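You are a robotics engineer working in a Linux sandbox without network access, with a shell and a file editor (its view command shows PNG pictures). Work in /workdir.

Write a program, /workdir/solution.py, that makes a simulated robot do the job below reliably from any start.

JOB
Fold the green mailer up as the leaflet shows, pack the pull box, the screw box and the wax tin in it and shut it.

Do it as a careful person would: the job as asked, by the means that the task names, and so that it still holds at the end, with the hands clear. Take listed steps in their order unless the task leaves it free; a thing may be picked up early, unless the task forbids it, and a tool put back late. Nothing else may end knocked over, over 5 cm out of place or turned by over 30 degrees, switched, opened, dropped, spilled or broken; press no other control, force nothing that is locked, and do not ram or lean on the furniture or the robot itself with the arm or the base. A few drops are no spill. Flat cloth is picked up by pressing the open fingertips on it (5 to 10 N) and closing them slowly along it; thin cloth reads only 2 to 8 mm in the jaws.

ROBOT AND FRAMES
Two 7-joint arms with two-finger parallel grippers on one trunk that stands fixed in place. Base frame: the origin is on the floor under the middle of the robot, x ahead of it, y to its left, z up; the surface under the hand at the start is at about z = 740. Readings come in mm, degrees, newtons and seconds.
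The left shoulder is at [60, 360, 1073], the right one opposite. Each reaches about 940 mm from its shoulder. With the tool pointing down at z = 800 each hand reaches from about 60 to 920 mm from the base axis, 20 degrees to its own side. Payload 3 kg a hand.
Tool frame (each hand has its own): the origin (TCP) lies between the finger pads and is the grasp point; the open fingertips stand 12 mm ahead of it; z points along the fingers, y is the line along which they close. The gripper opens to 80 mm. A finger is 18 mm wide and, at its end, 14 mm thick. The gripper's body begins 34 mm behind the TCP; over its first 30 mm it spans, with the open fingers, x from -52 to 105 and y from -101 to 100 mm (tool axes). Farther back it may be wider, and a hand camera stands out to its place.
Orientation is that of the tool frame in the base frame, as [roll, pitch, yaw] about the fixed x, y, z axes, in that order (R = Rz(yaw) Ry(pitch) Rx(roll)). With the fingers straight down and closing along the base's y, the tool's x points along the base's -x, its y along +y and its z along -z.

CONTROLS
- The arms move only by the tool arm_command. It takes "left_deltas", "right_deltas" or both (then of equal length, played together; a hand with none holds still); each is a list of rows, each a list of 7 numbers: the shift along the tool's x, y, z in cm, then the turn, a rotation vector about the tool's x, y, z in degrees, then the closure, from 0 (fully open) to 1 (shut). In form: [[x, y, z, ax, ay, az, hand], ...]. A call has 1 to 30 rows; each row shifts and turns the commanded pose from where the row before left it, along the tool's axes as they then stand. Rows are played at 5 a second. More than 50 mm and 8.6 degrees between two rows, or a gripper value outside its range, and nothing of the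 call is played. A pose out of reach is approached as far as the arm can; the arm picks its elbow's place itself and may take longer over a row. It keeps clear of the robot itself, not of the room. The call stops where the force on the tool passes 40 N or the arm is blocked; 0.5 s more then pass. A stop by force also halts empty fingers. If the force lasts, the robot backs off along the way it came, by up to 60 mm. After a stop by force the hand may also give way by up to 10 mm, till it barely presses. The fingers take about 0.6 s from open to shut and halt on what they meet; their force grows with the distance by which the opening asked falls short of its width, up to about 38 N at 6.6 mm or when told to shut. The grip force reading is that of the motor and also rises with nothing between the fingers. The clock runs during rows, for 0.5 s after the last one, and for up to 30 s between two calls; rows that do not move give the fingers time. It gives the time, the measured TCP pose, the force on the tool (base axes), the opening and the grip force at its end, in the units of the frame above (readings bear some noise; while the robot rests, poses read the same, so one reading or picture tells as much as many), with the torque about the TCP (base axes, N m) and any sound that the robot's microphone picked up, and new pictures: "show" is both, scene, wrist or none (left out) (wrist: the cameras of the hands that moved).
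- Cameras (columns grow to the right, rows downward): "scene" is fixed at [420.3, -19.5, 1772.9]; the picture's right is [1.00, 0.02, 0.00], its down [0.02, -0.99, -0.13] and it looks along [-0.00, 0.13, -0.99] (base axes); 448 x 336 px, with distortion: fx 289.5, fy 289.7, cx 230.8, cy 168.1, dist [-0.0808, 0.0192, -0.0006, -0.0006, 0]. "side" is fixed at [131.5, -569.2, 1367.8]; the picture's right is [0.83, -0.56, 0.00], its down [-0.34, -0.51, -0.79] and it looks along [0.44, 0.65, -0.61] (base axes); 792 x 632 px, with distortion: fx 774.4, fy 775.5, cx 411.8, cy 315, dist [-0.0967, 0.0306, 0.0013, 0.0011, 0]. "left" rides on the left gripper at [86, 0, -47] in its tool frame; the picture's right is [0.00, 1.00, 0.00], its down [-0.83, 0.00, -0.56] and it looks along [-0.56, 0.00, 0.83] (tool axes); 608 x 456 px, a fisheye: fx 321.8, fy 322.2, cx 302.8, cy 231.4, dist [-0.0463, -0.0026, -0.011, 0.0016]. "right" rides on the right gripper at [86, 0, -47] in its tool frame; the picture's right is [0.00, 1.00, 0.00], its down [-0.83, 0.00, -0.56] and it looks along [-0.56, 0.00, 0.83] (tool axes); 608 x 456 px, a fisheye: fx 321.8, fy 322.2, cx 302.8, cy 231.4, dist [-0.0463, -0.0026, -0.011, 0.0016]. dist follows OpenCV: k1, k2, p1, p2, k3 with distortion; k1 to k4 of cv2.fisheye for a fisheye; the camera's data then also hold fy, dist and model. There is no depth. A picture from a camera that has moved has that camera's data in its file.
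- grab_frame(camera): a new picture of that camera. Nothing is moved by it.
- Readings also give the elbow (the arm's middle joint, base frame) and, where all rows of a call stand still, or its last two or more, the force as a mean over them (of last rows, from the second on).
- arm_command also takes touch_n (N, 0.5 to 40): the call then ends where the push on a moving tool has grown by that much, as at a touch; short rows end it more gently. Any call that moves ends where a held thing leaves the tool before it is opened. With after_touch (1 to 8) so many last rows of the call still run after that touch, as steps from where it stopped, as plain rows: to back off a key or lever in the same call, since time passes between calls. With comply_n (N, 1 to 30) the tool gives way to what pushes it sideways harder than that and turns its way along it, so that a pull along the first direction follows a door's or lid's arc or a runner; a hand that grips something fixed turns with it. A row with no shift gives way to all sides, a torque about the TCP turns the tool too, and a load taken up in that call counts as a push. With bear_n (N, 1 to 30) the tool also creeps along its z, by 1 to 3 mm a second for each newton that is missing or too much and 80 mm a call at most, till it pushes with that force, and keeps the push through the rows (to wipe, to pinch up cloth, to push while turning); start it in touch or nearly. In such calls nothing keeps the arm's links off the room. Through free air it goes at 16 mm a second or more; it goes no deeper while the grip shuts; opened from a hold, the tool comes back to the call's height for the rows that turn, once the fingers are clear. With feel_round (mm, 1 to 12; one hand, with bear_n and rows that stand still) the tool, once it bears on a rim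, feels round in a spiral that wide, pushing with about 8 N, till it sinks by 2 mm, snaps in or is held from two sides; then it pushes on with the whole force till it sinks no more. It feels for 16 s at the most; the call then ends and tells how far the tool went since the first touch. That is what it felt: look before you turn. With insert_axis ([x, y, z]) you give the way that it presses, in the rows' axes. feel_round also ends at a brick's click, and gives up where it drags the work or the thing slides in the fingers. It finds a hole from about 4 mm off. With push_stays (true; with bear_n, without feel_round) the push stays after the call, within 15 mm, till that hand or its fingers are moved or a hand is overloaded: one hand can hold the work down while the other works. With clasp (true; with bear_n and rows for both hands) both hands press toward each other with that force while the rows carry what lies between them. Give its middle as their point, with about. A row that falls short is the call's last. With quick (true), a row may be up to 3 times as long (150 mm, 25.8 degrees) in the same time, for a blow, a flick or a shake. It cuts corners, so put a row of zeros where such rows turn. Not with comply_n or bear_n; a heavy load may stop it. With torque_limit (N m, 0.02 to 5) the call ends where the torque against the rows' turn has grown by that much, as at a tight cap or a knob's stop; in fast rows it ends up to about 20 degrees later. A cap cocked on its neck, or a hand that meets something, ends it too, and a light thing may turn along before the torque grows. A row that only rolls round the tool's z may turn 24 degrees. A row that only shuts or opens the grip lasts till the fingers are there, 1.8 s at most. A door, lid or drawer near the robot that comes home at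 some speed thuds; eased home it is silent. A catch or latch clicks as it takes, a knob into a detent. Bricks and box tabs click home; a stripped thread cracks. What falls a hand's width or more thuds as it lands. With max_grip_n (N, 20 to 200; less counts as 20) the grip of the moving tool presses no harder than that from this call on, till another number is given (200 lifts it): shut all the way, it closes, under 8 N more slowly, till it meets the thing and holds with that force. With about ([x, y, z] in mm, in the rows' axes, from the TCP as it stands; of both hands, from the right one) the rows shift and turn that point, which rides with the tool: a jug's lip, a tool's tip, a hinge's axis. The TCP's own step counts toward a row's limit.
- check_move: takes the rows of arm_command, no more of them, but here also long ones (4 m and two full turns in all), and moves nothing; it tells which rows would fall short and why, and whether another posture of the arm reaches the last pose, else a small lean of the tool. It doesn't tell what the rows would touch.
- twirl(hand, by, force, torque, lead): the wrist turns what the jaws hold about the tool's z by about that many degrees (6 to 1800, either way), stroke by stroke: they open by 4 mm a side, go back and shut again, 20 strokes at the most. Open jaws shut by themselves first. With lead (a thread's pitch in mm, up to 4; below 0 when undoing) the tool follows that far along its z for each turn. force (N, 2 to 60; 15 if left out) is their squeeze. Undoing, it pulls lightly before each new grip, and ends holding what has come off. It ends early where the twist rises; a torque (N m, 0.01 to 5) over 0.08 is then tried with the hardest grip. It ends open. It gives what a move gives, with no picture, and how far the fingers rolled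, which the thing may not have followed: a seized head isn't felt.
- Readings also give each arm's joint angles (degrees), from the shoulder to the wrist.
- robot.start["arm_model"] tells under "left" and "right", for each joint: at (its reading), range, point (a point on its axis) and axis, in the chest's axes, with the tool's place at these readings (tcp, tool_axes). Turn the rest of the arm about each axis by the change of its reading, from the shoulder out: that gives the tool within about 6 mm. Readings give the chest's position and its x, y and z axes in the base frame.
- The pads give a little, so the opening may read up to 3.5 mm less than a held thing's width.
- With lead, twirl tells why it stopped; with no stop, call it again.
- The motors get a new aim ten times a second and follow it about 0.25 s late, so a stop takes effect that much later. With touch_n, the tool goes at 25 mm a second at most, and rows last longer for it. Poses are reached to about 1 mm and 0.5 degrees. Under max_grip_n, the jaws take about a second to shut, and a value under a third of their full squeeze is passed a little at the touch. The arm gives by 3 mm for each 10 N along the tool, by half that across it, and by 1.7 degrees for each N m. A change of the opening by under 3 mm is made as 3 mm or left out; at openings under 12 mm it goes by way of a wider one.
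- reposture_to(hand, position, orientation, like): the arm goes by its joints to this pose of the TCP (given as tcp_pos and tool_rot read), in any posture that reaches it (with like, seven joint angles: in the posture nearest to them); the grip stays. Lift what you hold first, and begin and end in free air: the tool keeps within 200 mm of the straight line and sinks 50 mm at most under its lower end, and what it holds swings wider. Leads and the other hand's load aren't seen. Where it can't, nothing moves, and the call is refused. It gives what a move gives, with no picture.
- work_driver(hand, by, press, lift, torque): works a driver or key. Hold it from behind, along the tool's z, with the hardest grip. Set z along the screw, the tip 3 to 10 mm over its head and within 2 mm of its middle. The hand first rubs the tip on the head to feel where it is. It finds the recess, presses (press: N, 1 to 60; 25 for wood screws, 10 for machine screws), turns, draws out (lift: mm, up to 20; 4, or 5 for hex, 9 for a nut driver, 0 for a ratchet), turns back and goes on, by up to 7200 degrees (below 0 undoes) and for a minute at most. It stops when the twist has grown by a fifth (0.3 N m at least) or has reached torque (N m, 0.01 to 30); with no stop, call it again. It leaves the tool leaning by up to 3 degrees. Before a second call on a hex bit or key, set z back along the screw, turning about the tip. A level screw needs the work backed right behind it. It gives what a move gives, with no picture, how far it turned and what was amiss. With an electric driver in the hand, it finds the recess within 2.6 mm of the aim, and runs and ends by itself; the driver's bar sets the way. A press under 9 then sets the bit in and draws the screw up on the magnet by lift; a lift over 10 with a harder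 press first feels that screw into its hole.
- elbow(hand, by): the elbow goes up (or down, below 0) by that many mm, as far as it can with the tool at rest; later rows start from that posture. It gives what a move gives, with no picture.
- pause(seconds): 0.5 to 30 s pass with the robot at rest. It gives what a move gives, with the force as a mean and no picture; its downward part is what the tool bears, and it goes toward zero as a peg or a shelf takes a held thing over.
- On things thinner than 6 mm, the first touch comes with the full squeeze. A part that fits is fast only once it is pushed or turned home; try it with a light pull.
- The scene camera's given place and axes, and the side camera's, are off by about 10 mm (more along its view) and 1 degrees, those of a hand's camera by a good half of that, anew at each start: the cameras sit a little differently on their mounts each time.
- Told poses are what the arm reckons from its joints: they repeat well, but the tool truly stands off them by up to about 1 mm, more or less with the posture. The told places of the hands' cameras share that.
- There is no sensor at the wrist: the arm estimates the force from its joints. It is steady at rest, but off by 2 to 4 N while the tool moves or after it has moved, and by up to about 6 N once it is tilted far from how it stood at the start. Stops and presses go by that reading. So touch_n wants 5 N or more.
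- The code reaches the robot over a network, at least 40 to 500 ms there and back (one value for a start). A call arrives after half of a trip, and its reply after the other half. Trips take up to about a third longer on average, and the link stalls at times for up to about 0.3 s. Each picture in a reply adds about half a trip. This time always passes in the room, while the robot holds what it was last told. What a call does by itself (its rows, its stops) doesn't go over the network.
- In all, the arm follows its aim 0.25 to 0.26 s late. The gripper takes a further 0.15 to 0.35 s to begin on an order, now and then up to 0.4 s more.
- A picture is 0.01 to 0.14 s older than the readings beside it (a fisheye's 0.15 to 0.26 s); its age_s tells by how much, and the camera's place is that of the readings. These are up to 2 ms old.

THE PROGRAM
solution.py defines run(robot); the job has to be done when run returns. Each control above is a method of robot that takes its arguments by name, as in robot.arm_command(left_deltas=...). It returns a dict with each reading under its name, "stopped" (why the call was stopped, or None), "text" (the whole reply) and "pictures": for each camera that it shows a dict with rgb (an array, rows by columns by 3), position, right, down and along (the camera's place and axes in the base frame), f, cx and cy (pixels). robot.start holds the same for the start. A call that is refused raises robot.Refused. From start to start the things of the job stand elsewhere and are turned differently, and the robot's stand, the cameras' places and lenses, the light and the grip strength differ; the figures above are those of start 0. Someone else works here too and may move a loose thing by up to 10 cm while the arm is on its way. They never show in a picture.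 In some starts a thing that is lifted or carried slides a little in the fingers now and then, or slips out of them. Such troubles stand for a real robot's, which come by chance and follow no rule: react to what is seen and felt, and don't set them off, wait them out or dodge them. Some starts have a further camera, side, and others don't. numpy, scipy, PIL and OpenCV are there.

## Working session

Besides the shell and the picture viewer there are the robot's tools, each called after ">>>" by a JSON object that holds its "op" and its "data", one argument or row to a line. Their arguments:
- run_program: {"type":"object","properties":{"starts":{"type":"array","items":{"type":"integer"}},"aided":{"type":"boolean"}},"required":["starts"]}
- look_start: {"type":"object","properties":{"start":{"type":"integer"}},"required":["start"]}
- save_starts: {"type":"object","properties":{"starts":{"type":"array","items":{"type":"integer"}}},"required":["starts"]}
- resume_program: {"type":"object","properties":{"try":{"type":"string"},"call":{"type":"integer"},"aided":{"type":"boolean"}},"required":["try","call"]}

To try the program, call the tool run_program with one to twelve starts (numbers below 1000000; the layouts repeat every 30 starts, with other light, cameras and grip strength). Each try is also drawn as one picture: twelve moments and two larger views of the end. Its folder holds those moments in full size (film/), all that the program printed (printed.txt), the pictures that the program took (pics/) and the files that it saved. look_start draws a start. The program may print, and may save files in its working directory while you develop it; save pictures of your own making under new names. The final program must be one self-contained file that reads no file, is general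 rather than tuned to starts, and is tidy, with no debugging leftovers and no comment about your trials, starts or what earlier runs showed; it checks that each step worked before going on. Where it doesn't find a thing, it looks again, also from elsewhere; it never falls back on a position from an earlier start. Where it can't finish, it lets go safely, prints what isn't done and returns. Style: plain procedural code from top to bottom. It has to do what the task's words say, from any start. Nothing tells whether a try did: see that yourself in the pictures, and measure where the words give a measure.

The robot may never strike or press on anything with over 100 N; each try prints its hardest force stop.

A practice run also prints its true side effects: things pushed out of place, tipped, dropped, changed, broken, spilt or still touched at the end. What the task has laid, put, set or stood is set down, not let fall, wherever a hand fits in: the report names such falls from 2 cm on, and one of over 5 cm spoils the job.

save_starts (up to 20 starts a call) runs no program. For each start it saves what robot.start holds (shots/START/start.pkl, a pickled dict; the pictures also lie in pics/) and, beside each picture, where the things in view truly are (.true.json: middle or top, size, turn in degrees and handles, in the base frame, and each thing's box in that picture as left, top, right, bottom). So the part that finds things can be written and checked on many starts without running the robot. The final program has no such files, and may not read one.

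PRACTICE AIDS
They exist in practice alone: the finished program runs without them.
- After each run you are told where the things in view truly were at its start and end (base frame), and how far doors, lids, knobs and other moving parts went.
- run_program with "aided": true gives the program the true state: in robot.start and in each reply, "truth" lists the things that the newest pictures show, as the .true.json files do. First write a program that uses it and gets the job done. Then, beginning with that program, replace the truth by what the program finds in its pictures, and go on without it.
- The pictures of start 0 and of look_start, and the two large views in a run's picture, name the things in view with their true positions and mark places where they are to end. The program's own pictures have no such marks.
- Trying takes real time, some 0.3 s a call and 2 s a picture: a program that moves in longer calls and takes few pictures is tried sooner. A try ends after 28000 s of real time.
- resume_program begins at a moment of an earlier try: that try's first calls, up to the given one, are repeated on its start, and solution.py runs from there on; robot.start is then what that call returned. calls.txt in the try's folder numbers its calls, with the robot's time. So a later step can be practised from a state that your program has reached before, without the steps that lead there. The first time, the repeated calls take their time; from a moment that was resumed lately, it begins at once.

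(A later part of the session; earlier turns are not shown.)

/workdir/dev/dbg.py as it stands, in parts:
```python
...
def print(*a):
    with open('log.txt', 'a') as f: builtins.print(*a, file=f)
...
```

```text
truly, at the start (base frame, mm): green mailer middle [401.0, 71.0, 741.0], turned -73.0 degrees; pull box middle [488.0, 305.0, 753.0], turned -92.0 degrees; green mailer inside top [405.0, 72.0, 743.0], turned -73.0 degrees; screw box middle [379.0, -254.0, 748.0], turned -94.0 degrees; wax tin middle [527.0, -278.0, 749.0], turned -89.0 degrees; green mailer left lid wing middle [536.0, 219.0, 741.0], turned to 0.0 degrees (shut 90.0, open 0.0); green mailer left back ear middle [450.0, 205.0, 741.0], turned to 0.0 degrees (shut 90.0, open 0.0); green mailer lid middle [565.0, 119.0, 741.0], turned to -0.0 degrees (shut 90.0, open 0.0); green mailer left outer wall middle [366.0, 189.0, 741.0], turned to -0.0 degrees (shut 90.0, open 0.0); green mailer back wall middle [484.0, 95.0, 741.0], turned to -0.0 degrees (shut 90.0, open 0.0); green mailer left wall top middle [357.0, 220.0, 741.0], turned to 0.0 degrees (shut 90.0, open 0.0); green mailer left inner wall middle [348.0, 251.0, 741.0], turned to 0.0 degrees (shut 90.0, open 0.0); green mailer tuck flap middle [642.0, 142.0, 741.0], turned to -0.0 degrees (shut 90.0, open 0.0); green mailer left front ear middle [287.0, 157.0, 741.0], turned to -0.0 degrees (shut 90.0, open 0.0); green mailer right lid wing middle [595.0, 20.0, 741.0], turned to 0.0 degrees (shut 90.0, open 0.0); green mailer right back ear middle [515.0, -15.0, 741.0], turned to 0.0 degrees (shut 90.0, open 0.0)
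truly, at the end (base frame, mm): green mailer middle [449.0, -1.0, 741.0], turned -89.0 degrees; pull box middle [478.0, -1.0, 756.0], turned -90.0 degrees; green mailer inside top [453.0, -1.0, 743.0], turned -89.0 degrees; screw box middle [436.0, 27.0, 751.0], turned -90.0 degrees; wax tin middle [429.0, -31.0, 752.0], turned -119.0 degrees; green mailer right wall top middle [450.0, -91.0, 800.0], turned to 92.6 degrees (shut 90.0, open 0.0); green mailer left wall top middle [448.0, 90.0, 800.0], turned to 93.1 degrees (shut 90.0, open 0.0); green mailer right outer wall middle [450.0, -94.0, 771.0], turned to 89.5 degrees (shut 90.0, open 0.0); green mailer left outer wall middle [448.0, 93.0, 771.0], turned to 89.5 degrees (shut 90.0, open 0.0); green mailer right lid wing middle [450.0, -83.0, 776.0], turned to 89.0 degrees (shut 90.0, open 0.0); green mailer right inner wall middle [450.0, -87.0, 771.0], turned to 86.7 degrees (shut 90.0, open 0.0); green mailer right front ear middle [418.0, -91.0, 770.0], turned to 89.5 degrees (shut 90.0, open 0.0); green mailer left lid wing middle [449.0, 82.0, 777.0], turned to 89.0 degrees (shut 90.0, open 0.0); green mailer right back ear middle [481.0, -91.0, 769.0], turned to 89.5 degrees (shut 90.0, open 0.0); green mailer left inner wall middle [448.0, 86.0, 771.0], turned to 86.2 degrees (shut 90.0, open 0.0); green mailer left back ear middle [479.0, 90.0, 769.0], turned to 89.5 degrees (shut 90.0, open 0.0)
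truly, parts that move: green mailer left lid wing turns from 90 (shut) to 0 (open) degrees: 0 at the start, 0 to 147.7 on the way, 89 at the end; green mailer left back ear turns from 90 (shut) to 0 (open) degrees: 0 at the start, 0 to 136.6 on the way, 89.5 at the end; green mailer lid turns from 90 (shut) to 0 (open) degrees: -0 at the start, -107.5 to 91.3 on the way, 91.3 at the end; green mailer left outer wall turns from 90 (shut) to 0 (open) degrees: -0 at the start, -1 to 90.5 on the way, 89.5 at the end; green mailer back wall turns from 90 (shut) to 0 (open) degrees: -0 at the start, -0 to 137.8 on the way, 91.2 at the end; green mailer left wall top turns from 90 (shut) to 0 (open) degrees: 0 at the start, -0.7 to 99.2 on the way, 93.1 at the end; green mailer left inner wall turns from 90 (shut) to 0 (open) degrees: 0 at the start, -0.8 to 108.8 on the way, 86.2 at the end; green mailer tuck flap turns from 90 (shut) to 0 (open) degrees: -0 at the start, -0 to 108.9 on the way, 88.3 at the end
Could not clear the space round it: stopped in row 5 (left hand): the force on the tool changed by as much as was asked; the commanded pose now lies on the row's line, as far along as the tool got
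The mailer is folded, packed and shut.

start 131: the program ran to its end; ended at 1141 s after 488 calls; force stops 0; side effects: none; picture: runs/090_start131/film.png
truly, at the start (base frame, mm): green mailer middle [469.0, -113.0, 741.0], turned -105.0 degrees; pull box middle [550.0, 231.0, 753.0], turned -53.0 degrees; green mailer inside top [473.0, -114.0, 743.0], turned -105.0 degrees; screw box middle [434.0, -423.0, 748.0], turned -94.0 degrees; wax tin middle [542.0, -395.0, 749.0], turned -104.0 degrees; green mailer left wall top middle [509.0, 37.0, 741.0], turned to 0.0 degrees (shut 90.0, open 0.0); green mailer left inner wall middle [517.0, 69.0, 741.0], turned to 0.0 degrees (shut 90.0, open 0.0); green mailer left outer wall middle [500.0, 6.0, 741.0], turned to -0.0 degrees (shut 90.0, open 0.0); green mailer left front ear middle [416.0, 19.0, 741.0], turned to -0.0 degrees (shut 90.0, open 0.0); green mailer left back ear middle [580.0, -24.0, 741.0], turned to 0.0 degrees (shut 90.0, open 0.0); green mailer front wall middle [386.0, -92.0, 741.0], turned to 0.0 degrees (shut 90.0, open 0.0); green mailer back wall middle [553.0, -135.0, 741.0], turned to -0.0 degrees (shut 90.0, open 0.0); green mailer left lid wing middle [661.0, -56.0, 741.0], turned to 0.0 degrees (shut 90.0, open 0.0); green mailer right inner wall middle [422.0, -295.0, 741.0], turned to 0.0 degrees (shut 90.0, open 0.0); green mailer right back ear middle [522.0, -246.0, 741.0], turned to 0.0 degrees (shut 90.0, open 0.0); green mailer right wall top middle [430.0, -264.0, 741.0], turned to 0.0 degrees (shut 90.0, open 0.0)
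truly, at the end (base frame, mm): green mailer middle [448.0, -2.0, 741.0], turned -90.0 degrees; pull box middle [478.0, -1.0, 756.0], turned -90.0 degrees; green mailer inside top [452.0, -2.0, 743.0], turned -90.0 degrees; screw box middle [433.0, 25.0, 751.0], turned -89.0 degrees; wax tin middle [426.0, -34.0, 752.0], turned -133.0 degrees; green mailer right wall top middle [449.0, -92.0, 800.0], turned to 92.7 degrees (shut 90.0, open 0.0); green mailer left wall top middle [447.0, 88.0, 801.0], turned to 90.4 degrees (shut 90.0, open 0.0); green mailer right outer wall middle [449.0, -95.0, 771.0], turned to 89.5 degrees (shut 90.0, open 0.0); green mailer left outer wall middle [447.0, 92.0, 771.0], turned to 89.5 degrees (shut 90.0, open 0.0); green mailer right lid wing middle [449.0, -84.0, 776.0], turned to 89.0 degrees (shut 90.0, open 0.0); green mailer right inner wall middle [449.0, -88.0, 771.0], turned to 86.6 degrees (shut 90.0, open 0.0); green mailer right front ear middle [417.0, -92.0, 770.0], turned to 89.5 degrees (shut 90.0, open 0.0); green mailer right back ear middle [480.0, -92.0, 769.0], turned to 89.5 degrees (shut 90.0, open 0.0); green mailer left lid wing middle [448.0, 81.0, 777.0], turned to 89.0 degrees (shut 90.0, open 0.0); green mailer left inner wall middle [447.0, 85.0, 771.0], turned to 88.9 degrees (shut 90.0, open 0.0); green mailer left back ear middle [478.0, 89.0, 769.0], turned to 89.5 degrees (shut 90.0, open 0.0)
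truly, parts that move: green mailer left wall top turns from 90 (shut) to 0 (open) degrees: 0 at the start, -0.6 to 98.2 on the way, 90.4 at the end; green mailer left inner wall turns from 90 (shut) to 0 (open) degrees: 0 at the start, -0.7 to 99.7 on the way, 88.9 at the end; green mailer left outer wall turns from 90 (shut) to 0 (open) degrees: -0 at the start, -1.1 to 90.5 on the way, 89.5 at the end; green mailer left front ear turns from 90 (shut) to 0 (open) degrees: -0 at the start, -46.5 to 147.5 on the way, 89.5 at the end; green mailer left back ear turns from 90 (shut) to 0 (open) degrees: 0 at the start, 0 to 134.3 on the way, 89.5 at the end; green mailer front wall turns from 90 (shut) to 0 (open) degrees: 0 at the start, -6.7 to 151.3 on the way, 89.3 at the end; green mailer back wall turns from 90 (shut) to 0 (open) degrees: -0 at the start, -0 to 137.5 on the way, 91 at the end; green mailer left lid wing turns from 90 (shut) to 0 (open) degrees: 0 at the start, 0 to 148.5 on the way, 89 at the end
Could not pack the screw box: stopped in row 4 (right hand): the held thing left the tool; the commanded pose is now the measured one
The mailer is folded, packed and shut.

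start 132: the program ran to its end; ended at 1088 s after 484 calls; force stops 0; side effects: none; picture: runs/090_start132/film.png
truly, at the start (base frame, mm): green mailer middle [399.0, 92.0, 741.0], turned -86.0 degrees; pull box middle [524.0, 343.0, 753.0], turned -174.0 degrees; green mailer inside top [403.0, 92.0, 743.0], turned -86.0 degrees; screw box middle [439.0, -258.0, 748.0], turned -104.0 degrees; wax tin middle [547.0, -245.0, 749.0], turned -64.0 degrees; green mailer left back ear middle [476.0, 212.0, 741.0], turned to 0.0 degrees (shut 90.0, open 0.0); green mailer left inner wall middle [386.0, 280.0, 741.0], turned to 0.0 degrees (shut 90.0, open 0.0); green mailer left wall top middle [389.0, 247.0, 741.0], turned to 0.0 degrees (shut 90.0, open 0.0); green mailer left outer wall middle [391.0, 215.0, 741.0], turned to -0.0 degrees (shut 90.0, open 0.0); green mailer left lid wing middle [563.0, 207.0, 741.0], turned to 0.0 degrees (shut 90.0, open 0.0); green mailer left front ear middle [307.0, 201.0, 741.0], turned to -0.0 degrees (shut 90.0, open 0.0); green mailer back wall middle [485.0, 98.0, 741.0], turned to -0.0 degrees (shut 90.0, open 0.0); green mailer right inner wall middle [411.0, -96.0, 741.0], turned to 0.0 degrees (shut 90.0, open 0.0); green mailer lid middle [569.0, 103.0, 741.0], turned to -0.0 degrees (shut 90.0, open 0.0); green mailer right wall top middle [409.0, -64.0, 741.0], turned to 0.0 degrees (shut 90.0, open 0.0); green mailer right back ear middle [491.0, -17.0, 741.0], turned to 0.0 degrees (shut 90.0, open 0.0)
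truly, at the end (base frame, mm): green mailer middle [449.0, -1.0, 741.0], turned -89.0 degrees; pull box middle [479.0, 1.0, 756.0], turned 91.0 degrees; green mailer inside top [453.0, -1.0, 743.0], turned -89.0 degrees; screw box middle [436.0, 26.0, 751.0], turned -90.0 degrees; wax tin middle [429.0, -32.0, 752.0], turned -96.0 degrees; green mailer right wall top middle [451.0, -91.0, 800.0], turned to 92.7 degrees (shut 90.0, open 0.0); green mailer left wall top middle [448.0, 89.0, 800.0], turned to 91.3 degrees (shut 90.0, open 0.0); green mailer right outer wall middle [451.0, -95.0, 771.0], turned to 89.5 degrees (shut 90.0, open 0.0); green mailer left outer wall middle [448.0, 93.0, 771.0], turned to 89.5 degrees (shut 90.0, open 0.0); green mailer right lid wing middle [451.0, -83.0, 776.0], turned to 89.0 degrees (shut 90.0, open 0.0); green mailer right front ear middle [419.0, -92.0, 770.0], turned to 89.5 degrees (shut 90.0, open 0.0); green mailer right inner wall middle [451.0, -87.0, 771.0], turned to 86.6 degrees (shut 90.0, open 0.0); green mailer left lid wing middle [449.0, 81.0, 777.0], turned to 89.0 degrees (shut 90.0, open 0.0); green mailer right back ear middle [482.0, -91.0, 769.0], turned to 89.5 degrees (shut 90.0, open 0.0); green mailer left inner wall middle [448.0, 85.0, 771.0], turned to 88.0 degrees (shut 90.0, open 0.0); green mailer left back ear middle [479.0, 90.0, 769.0], turned to 89.5 degrees (shut 90.0, open 0.0)
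truly, parts that move: green mailer left back ear turns from 90 (shut) to 0 (open) degrees: 0 at the start, 0 to 136.2 on the way, 89.5 at the end; green mailer left inner wall turns from 90 (shut) to 0 (open) degrees: 0 at the start, 0 to 105.5 on the way, 88 at the end; green mailer left wall top turns from 90 (shut) to 0 (open) degrees: 0 at the start, 0 to 98 on the way, 91.3 at the end; green mailer left outer wall turns from 90 (shut) to 0 (open) degrees: -0 at the start, -1 to 90.5 on the way, 89.5 at the end; green mailer left lid wing turns from 90 (shut) to 0 (open) degrees: 0 at the start, 0 to 147.3 on the way, 89 at the end; green mailer left front ear turns from 90 (shut) to 0 (open) degrees: -0 at the start, -48.4 to 144.1 on the way, 89.5 at the end; green mailer back wall turns from 90 (shut) to 0 (open) degrees: -0 at the start, -0 to 137.7 on the way, 90.9 at the end; green mailer right inner wall turns from 90 (shut) to 0 (open) degrees: 0 at the start, -0.1 to 108.5 on the way, 86.6 at the end
The mailer is folded, packed and shut.

start 133: the program ran to its end; ended at 1535 s after 586 calls; force stops 0; side effects: none; picture: runs/090_start133/film.png
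truly, at the start (base frame, mm): green mailer middle [383.0, -53.0, 741.0], turned -120.0 degrees; pull box middle [515.0, 230.0, 753.0], turned 38.0 degrees; green mailer inside top [387.0, -54.0, 743.0], turned -120.0 degrees; screw box middle [454.0, -373.0, 748.0], turned -109.0 degrees; wax tin middle [529.0, -337.0, 749.0], turned -79.0 degrees; green mailer left wall top middle [461.0, 83.0, 741.0], turned to 0.0 degrees (shut 90.0, open 0.0); green mailer left inner wall middle [477.0, 111.0, 741.0], turned to 0.0 degrees (shut 90.0, open 0.0); green mailer left outer wall middle [445.0, 54.0, 741.0], turned to -0.0 degrees (shut 90.0, open 0.0); green mailer left back ear middle [514.0, 5.0, 741.0], turned to 0.0 degrees (shut 90.0, open 0.0); green mailer left front ear middle [367.0, 89.0, 741.0], turned to -0.0 degrees (shut 90.0, open 0.0); green mailer left lid wing middle [584.0, -48.0, 741.0], turned to 0.0 degrees (shut 90.0, open 0.0); green mailer back wall middle [458.0, -95.0, 741.0], turned to -0.0 degrees (shut 90.0, open 0.0); green mailer right lid wing middle [480.0, -228.0, 741.0], turned to 0.0 degrees (shut 90.0, open 0.0); green mailer front wall middle [309.0, -10.0, 741.0], turned to 0.0 degrees (shut 90.0, open 0.0); green mailer lid middle [531.0, -137.0, 741.0], turned to -0.0 degrees (shut 90.0, open 0.0); green mailer tuck flap middle [601.0, -178.0, 741.0], turned to -0.0 degrees (shut 90.0, open 0.0)
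truly, at the end (base frame, mm): green mailer middle [448.0, -1.0, 741.0], turned -89.0 degrees; pull box middle [478.0, 0.0, 756.0], turned -90.0 degrees; green mailer inside top [452.0, -1.0, 743.0], turned -89.0 degrees; screw box middle [436.0, 26.0, 751.0], turned -90.0 degrees; wax tin middle [430.0, -33.0, 752.0], turned -116.0 degrees; green mailer right wall top middle [449.0, -91.0, 800.0], turned to 92.6 degrees (shut 90.0, open 0.0); green mailer left wall top middle [447.0, 89.0, 800.0], turned to 90.5 degrees (shut 90.0, open 0.0); green mailer right outer wall middle [449.0, -95.0, 771.0], turned to 89.5 degrees (shut 90.0, open 0.0); green mailer left outer wall middle [447.0, 92.0, 771.0], turned to 89.5 degrees (shut 90.0, open 0.0); green mailer right lid wing middle [450.0, -84.0, 776.0], turned to 89.0 degrees (shut 90.0, open 0.0); green mailer right inner wall middle [449.0, -88.0, 771.0], turned to 86.7 degrees (shut 90.0, open 0.0); green mailer right front ear middle [417.0, -92.0, 770.0], turned to 89.5 degrees (shut 90.0, open 0.0); green mailer right back ear middle [480.0, -91.0, 769.0], turned to 89.5 degrees (shut 90.0, open 0.0); green mailer left lid wing middle [448.0, 81.0, 777.0], turned to 89.0 degrees (shut 90.0, open 0.0); green mailer left inner wall middle [447.0, 85.0, 771.0], turned to 88.8 degrees (shut 90.0, open 0.0); green mailer left back ear middle [478.0, 89.0, 769.0], turned to 89.5 degrees (shut 90.0, open 0.0)
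truly, parts that move: green mailer left wall top turns from 90 (shut) to 0 (open) degrees: 0 at the start, 0 to 98 on the way, 90.5 at the end; green mailer left inner wall turns from 90 (shut) to 0 (open) degrees: 0 at the start, 0 to 100.5 on the way, 88.8 at the end; green mailer left outer wall turns from 90 (shut) to 0 (open) degrees: -0 at the start, -1 to 90.5 on the way, 89.5 at the end; green mailer left back ear turns from 90 (shut) to 0 (open) degrees: 0 at the start, 0 to 135.2 on the way, 89.5 at the end; green mailer left front ear turns from 90 (shut) to 0 (open) degrees: -0 at the start, -46.6 to 147.1 on the way, 89.5 at the end; green mailer left lid wing turns from 90 (shut) to 0 (open) degrees: 0 at the start, 0 to 147.3 on the way, 89 at the end; green mailer back wall turns from 90 (shut) to 0 (open) degrees: -0 at the start, -0 to 137.6 on the way, 91.1 at the end; green mailer right lid wing turns from 90 (shut) to 0 (open) degrees: 0 at the start, 0 to 147.4 on the way, 89 at the end
Could not clear the space round it: the fingers missed the wax tin
Could not pack the screw box: stopped in row 9 (right hand): the held thing left the tool; the commanded pose is now the measured one
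Could not pack the wax tin: stopped in row 12 (right hand): the held thing left the tool; the commanded pose is now the measured one
The mailer is folded, packed and shut.
```

```bash
cd /workdir; ls runs | tail -14; ls runs/090_start126 runs/090_start126/film; ls runs/090_start126/pics | tail -30; cat dev/last.py; echo; cat runs/090_start126/printed.txt; wc -l solution.py; md5sum solution.py runs/090_start126/*.py 2>/dev/null
```

```text
088_start113
089_start113
090_start122
090_start123
090_start124
090_start125
090_start126
090_start127
090_start128
090_start129
090_start130
090_start131
090_start132
090_start133
runs/090_start126:
calls.txt
film
film.png
pics
printed.txt
solution.py

runs/090_start126/film:
00_0s.png
01_38s.png
02_80s.png
03_130s.png
04_184s.png
05_266s.png
06_390s.png
07_560s.png
08_739s.png
09_913s.png
10_1068s.png
11_1243s.png
499_right.json
499_right.png
503_left.json
503_left.png
511_left.json
511_left.png
517_left.json
517_left.png
518_right.json
518_right.png
523_right.json
523_right.png
536_right.json
536_right.png
541_left.json
541_left.png
542_right.json
542_right.png
548_right.json
548_right.png
562_right.json
562_right.png
567_left.json
567_left.png
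568_right.json
568_right.png
601_left.json
601_left.png
602_right.json
602_right.png
import sys,glob
from PIL import Image
fs=sorted(glob.glob(f'runs/{sys.argv[1]}/pics/*t.png')); idx=[int(a) for a in sys.argv[2:]]
W=Image.new('RGB',(608*2,456*((len(idx)+1)//2)))
for i,k in enumerate(idx): W.paste(Image.open(fs[k]),(608*(i%2),456*(i//2))); print(fs[k])
W.save('view/a.png')

Could not clear the space round it: the fingers missed the screw box
Could not pack the pull box: stopped in row 9 (left hand): the held thing left the tool; the commanded pose is now the measured one
The mailer is folded, packed and shut.
1436 solution.py
a21beab28b35d78cbf594f7bf1243e2f  solution.py
a21beab28b35d78cbf594f7bf1243e2f  runs/090_start126/solution.py
```

```bash
cd /workdir; python dev/last.py 090_start126 -6 -5 -4 -3 -2 -1; python - <<'E'
from PIL import Image, ImageDraw
import glob
W=Image.new('RGB',(4*448,3*336))
for i,s in enumerate(range(122,134)):
    f=sorted(glob.glob(f'runs/090_start{s}/film/*.png'))[-1]
    im=Image.open(f).convert('RGB'); print(s,f,im.size)
    im.thumbnail((448,336)); ImageDraw.Draw(im).text((4,4),str(s),fill=(255,0,0))
    W.paste(im,(448*(i%4),336*(i//4)))
W.save('view/ends090.png')
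E
for s in $(seq 122 133); do echo "== $s"; cat runs/090_start$s/printed.txt; done
```

```text
runs/090_start126/pics/548_right.png
runs/090_start126/pics/562_right.png
runs/090_start126/pics/567_left.png
runs/090_start126/pics/568_right.png
runs/090_start126/pics/601_left.png
runs/090_start126/pics/602_right.png
122 runs/090_start122/film/11_1182s.png (640, 400)
123 runs/090_start123/film/11_1160s.png (640, 400)
124 runs/090_start124/film/11_1082s.png (640, 400)
125 runs/090_start125/film/11_1114s.png (640, 400)
126 runs/090_start126/film/11_1243s.png (640, 400)
127 runs/090_start127/film/11_1164s.png (640, 400)
128 runs/090_start128/film/11_1348s.png (640, 400)
129 runs/090_start129/film/11_1074s.png (640, 400)
130 runs/090_start130/film/11_1215s.png (640, 400)
131 runs/090_start131/film/11_1141s.png (640, 400)
132 runs/090_start132/film/11_1088s.png (640, 400)
133 runs/090_start133/film/11_1535s.png (640, 400)
== 122
The mailer is folded, packed and shut.
== 123
Could not pack the wax tin: stopped in row 5 (right hand): the force on the tool changed by as much as was asked; the commanded pose now lies on the row's line, as far along as the tool got
The mailer is folded, packed and shut.
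== 124
The mailer is folded, packed and shut.
== 125
The mailer is folded, packed and shut.
== 126
Could not clear the space round it: the fingers missed the screw box
Could not pack the pull box: stopped in row 9 (left hand): the held thing left the tool; the commanded pose is now the measured one
The mailer is folded, packed and shut.
== 127
Could not clear the space round it: the fingers missed the screw box
The mailer is folded, packed and shut.
== 128
Could not clear the space round it: stopped in row 6 (left hand): the held thing left the tool; the commanded pose is now the measured one
Could not clear the space round it: stopped in row 6 (left hand): the held thing left the tool; the commanded pose is now the measured one
Could not pack the pull box: stopped in row 17 (left hand): the held thing left the tool; the commanded pose is now the measured one
Could not pack the wax tin: stopped in row 11 (right hand): the held thing left the tool; the commanded pose is now the measured one
The mailer is folded, packed and shut.
== 129
The mailer is folded, packed and shut.
== 130
Could not clear the space round it: stopped in row 5 (left hand): the force on the tool changed by as much as was asked; the commanded pose now lies on the row's line, as far along as the tool got
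The mailer is folded, packed and shut.
== 131
Could not pack the screw box: stopped in row 4 (right hand): the held thing left the tool; the commanded pose is now the measured one
The mailer is folded, packed and shut.
== 132
The mailer is folded, packed and shut.
== 133
Could not clear the space round it: the fingers missed the wax tin
Could not pack the screw box: stopped in row 9 (right hand): the held thing left the tool; the commanded pose is now the measured one
Could not pack the wax tin: stopped in row 12 (right hand): the held thing left the tool; the commanded pose is now the measured one
The mailer is folded, packed and shut.
```

View /workdir/runs/090_start126/film.png

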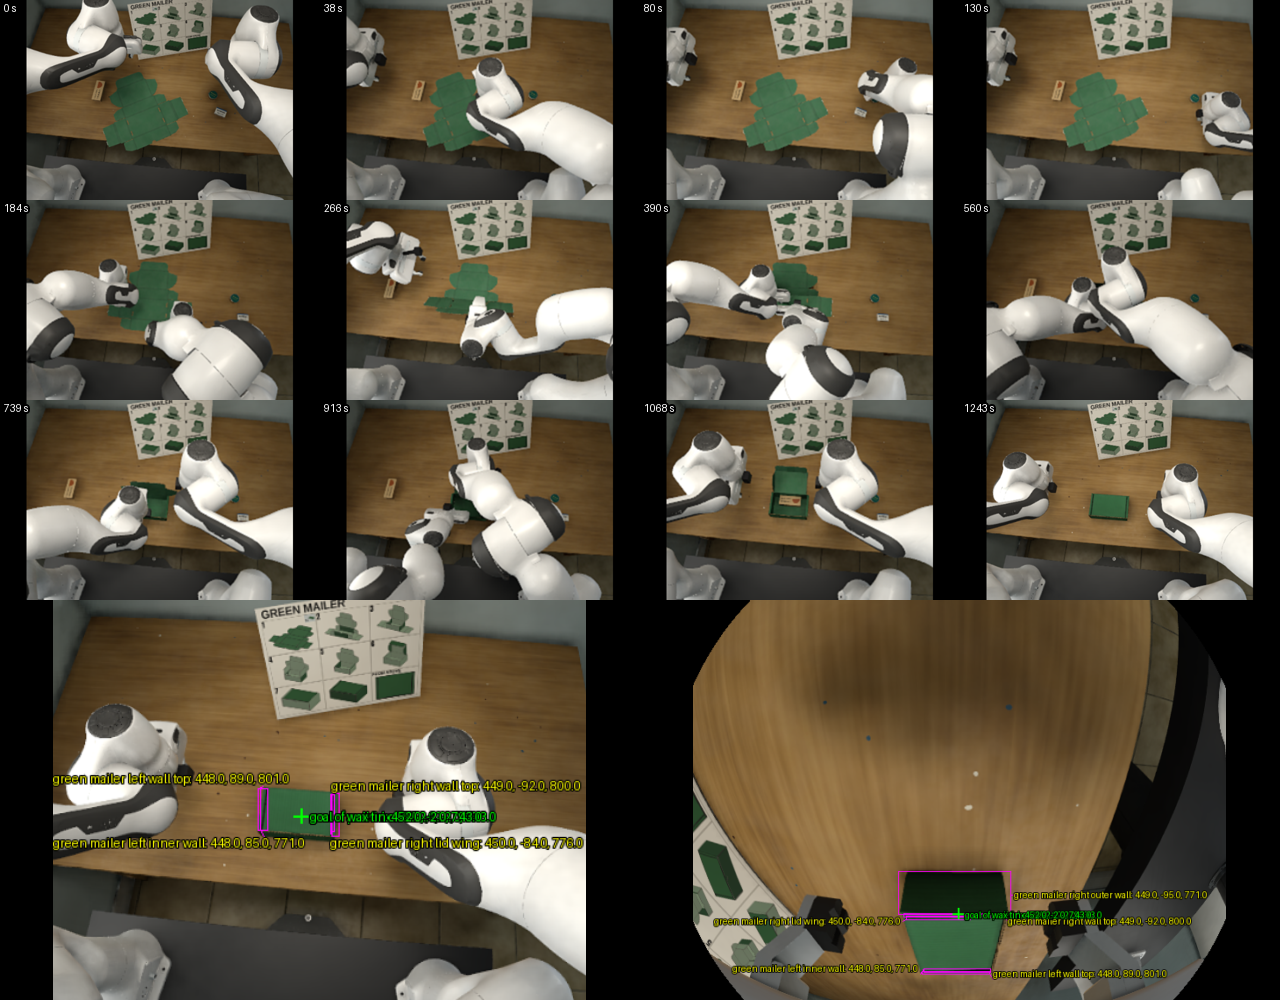

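View /workdir/view/a.png

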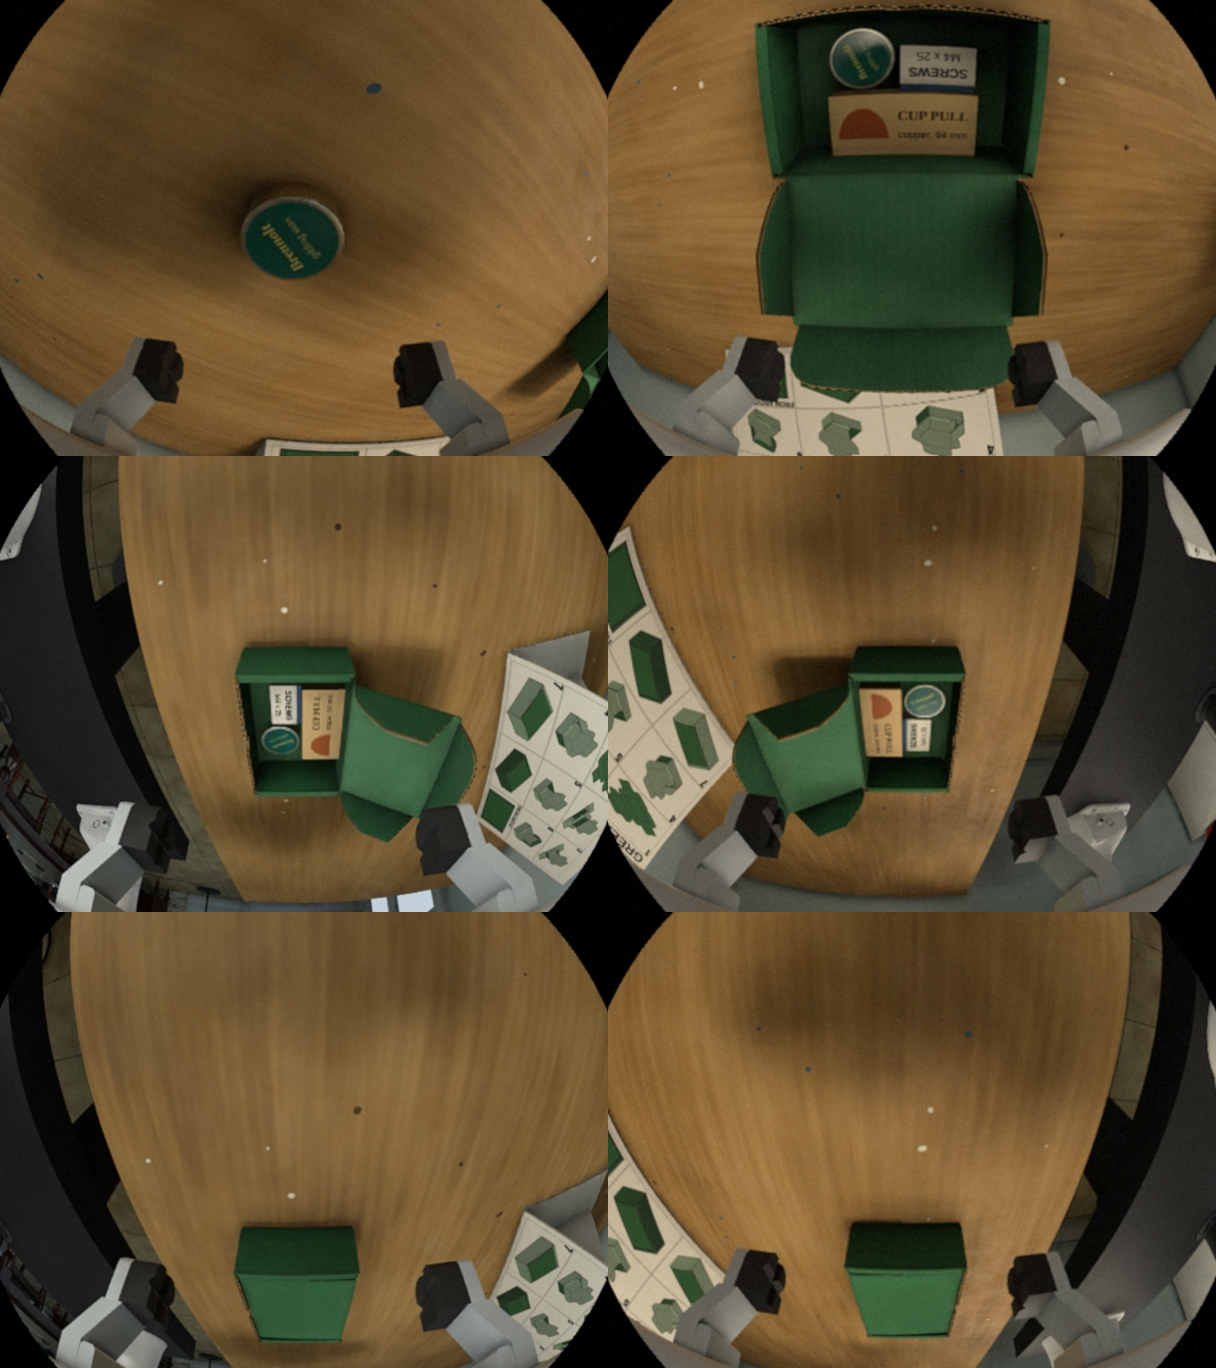

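View /workdir/view/ends090.png

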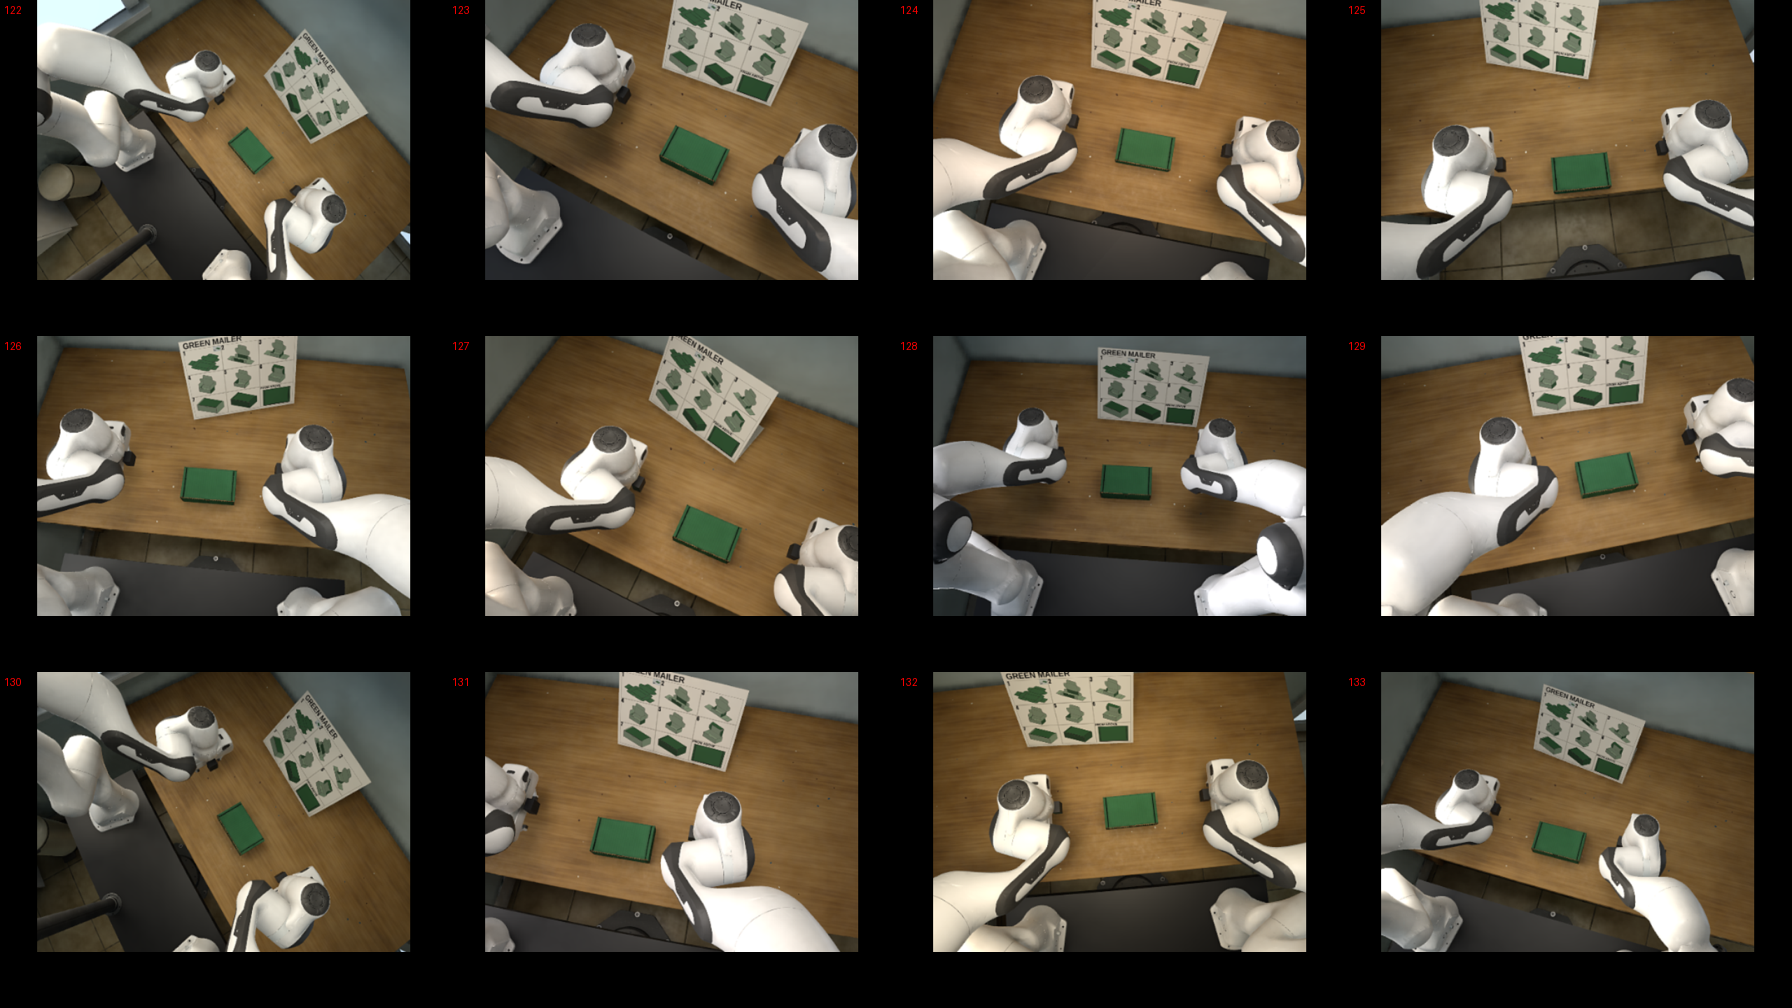

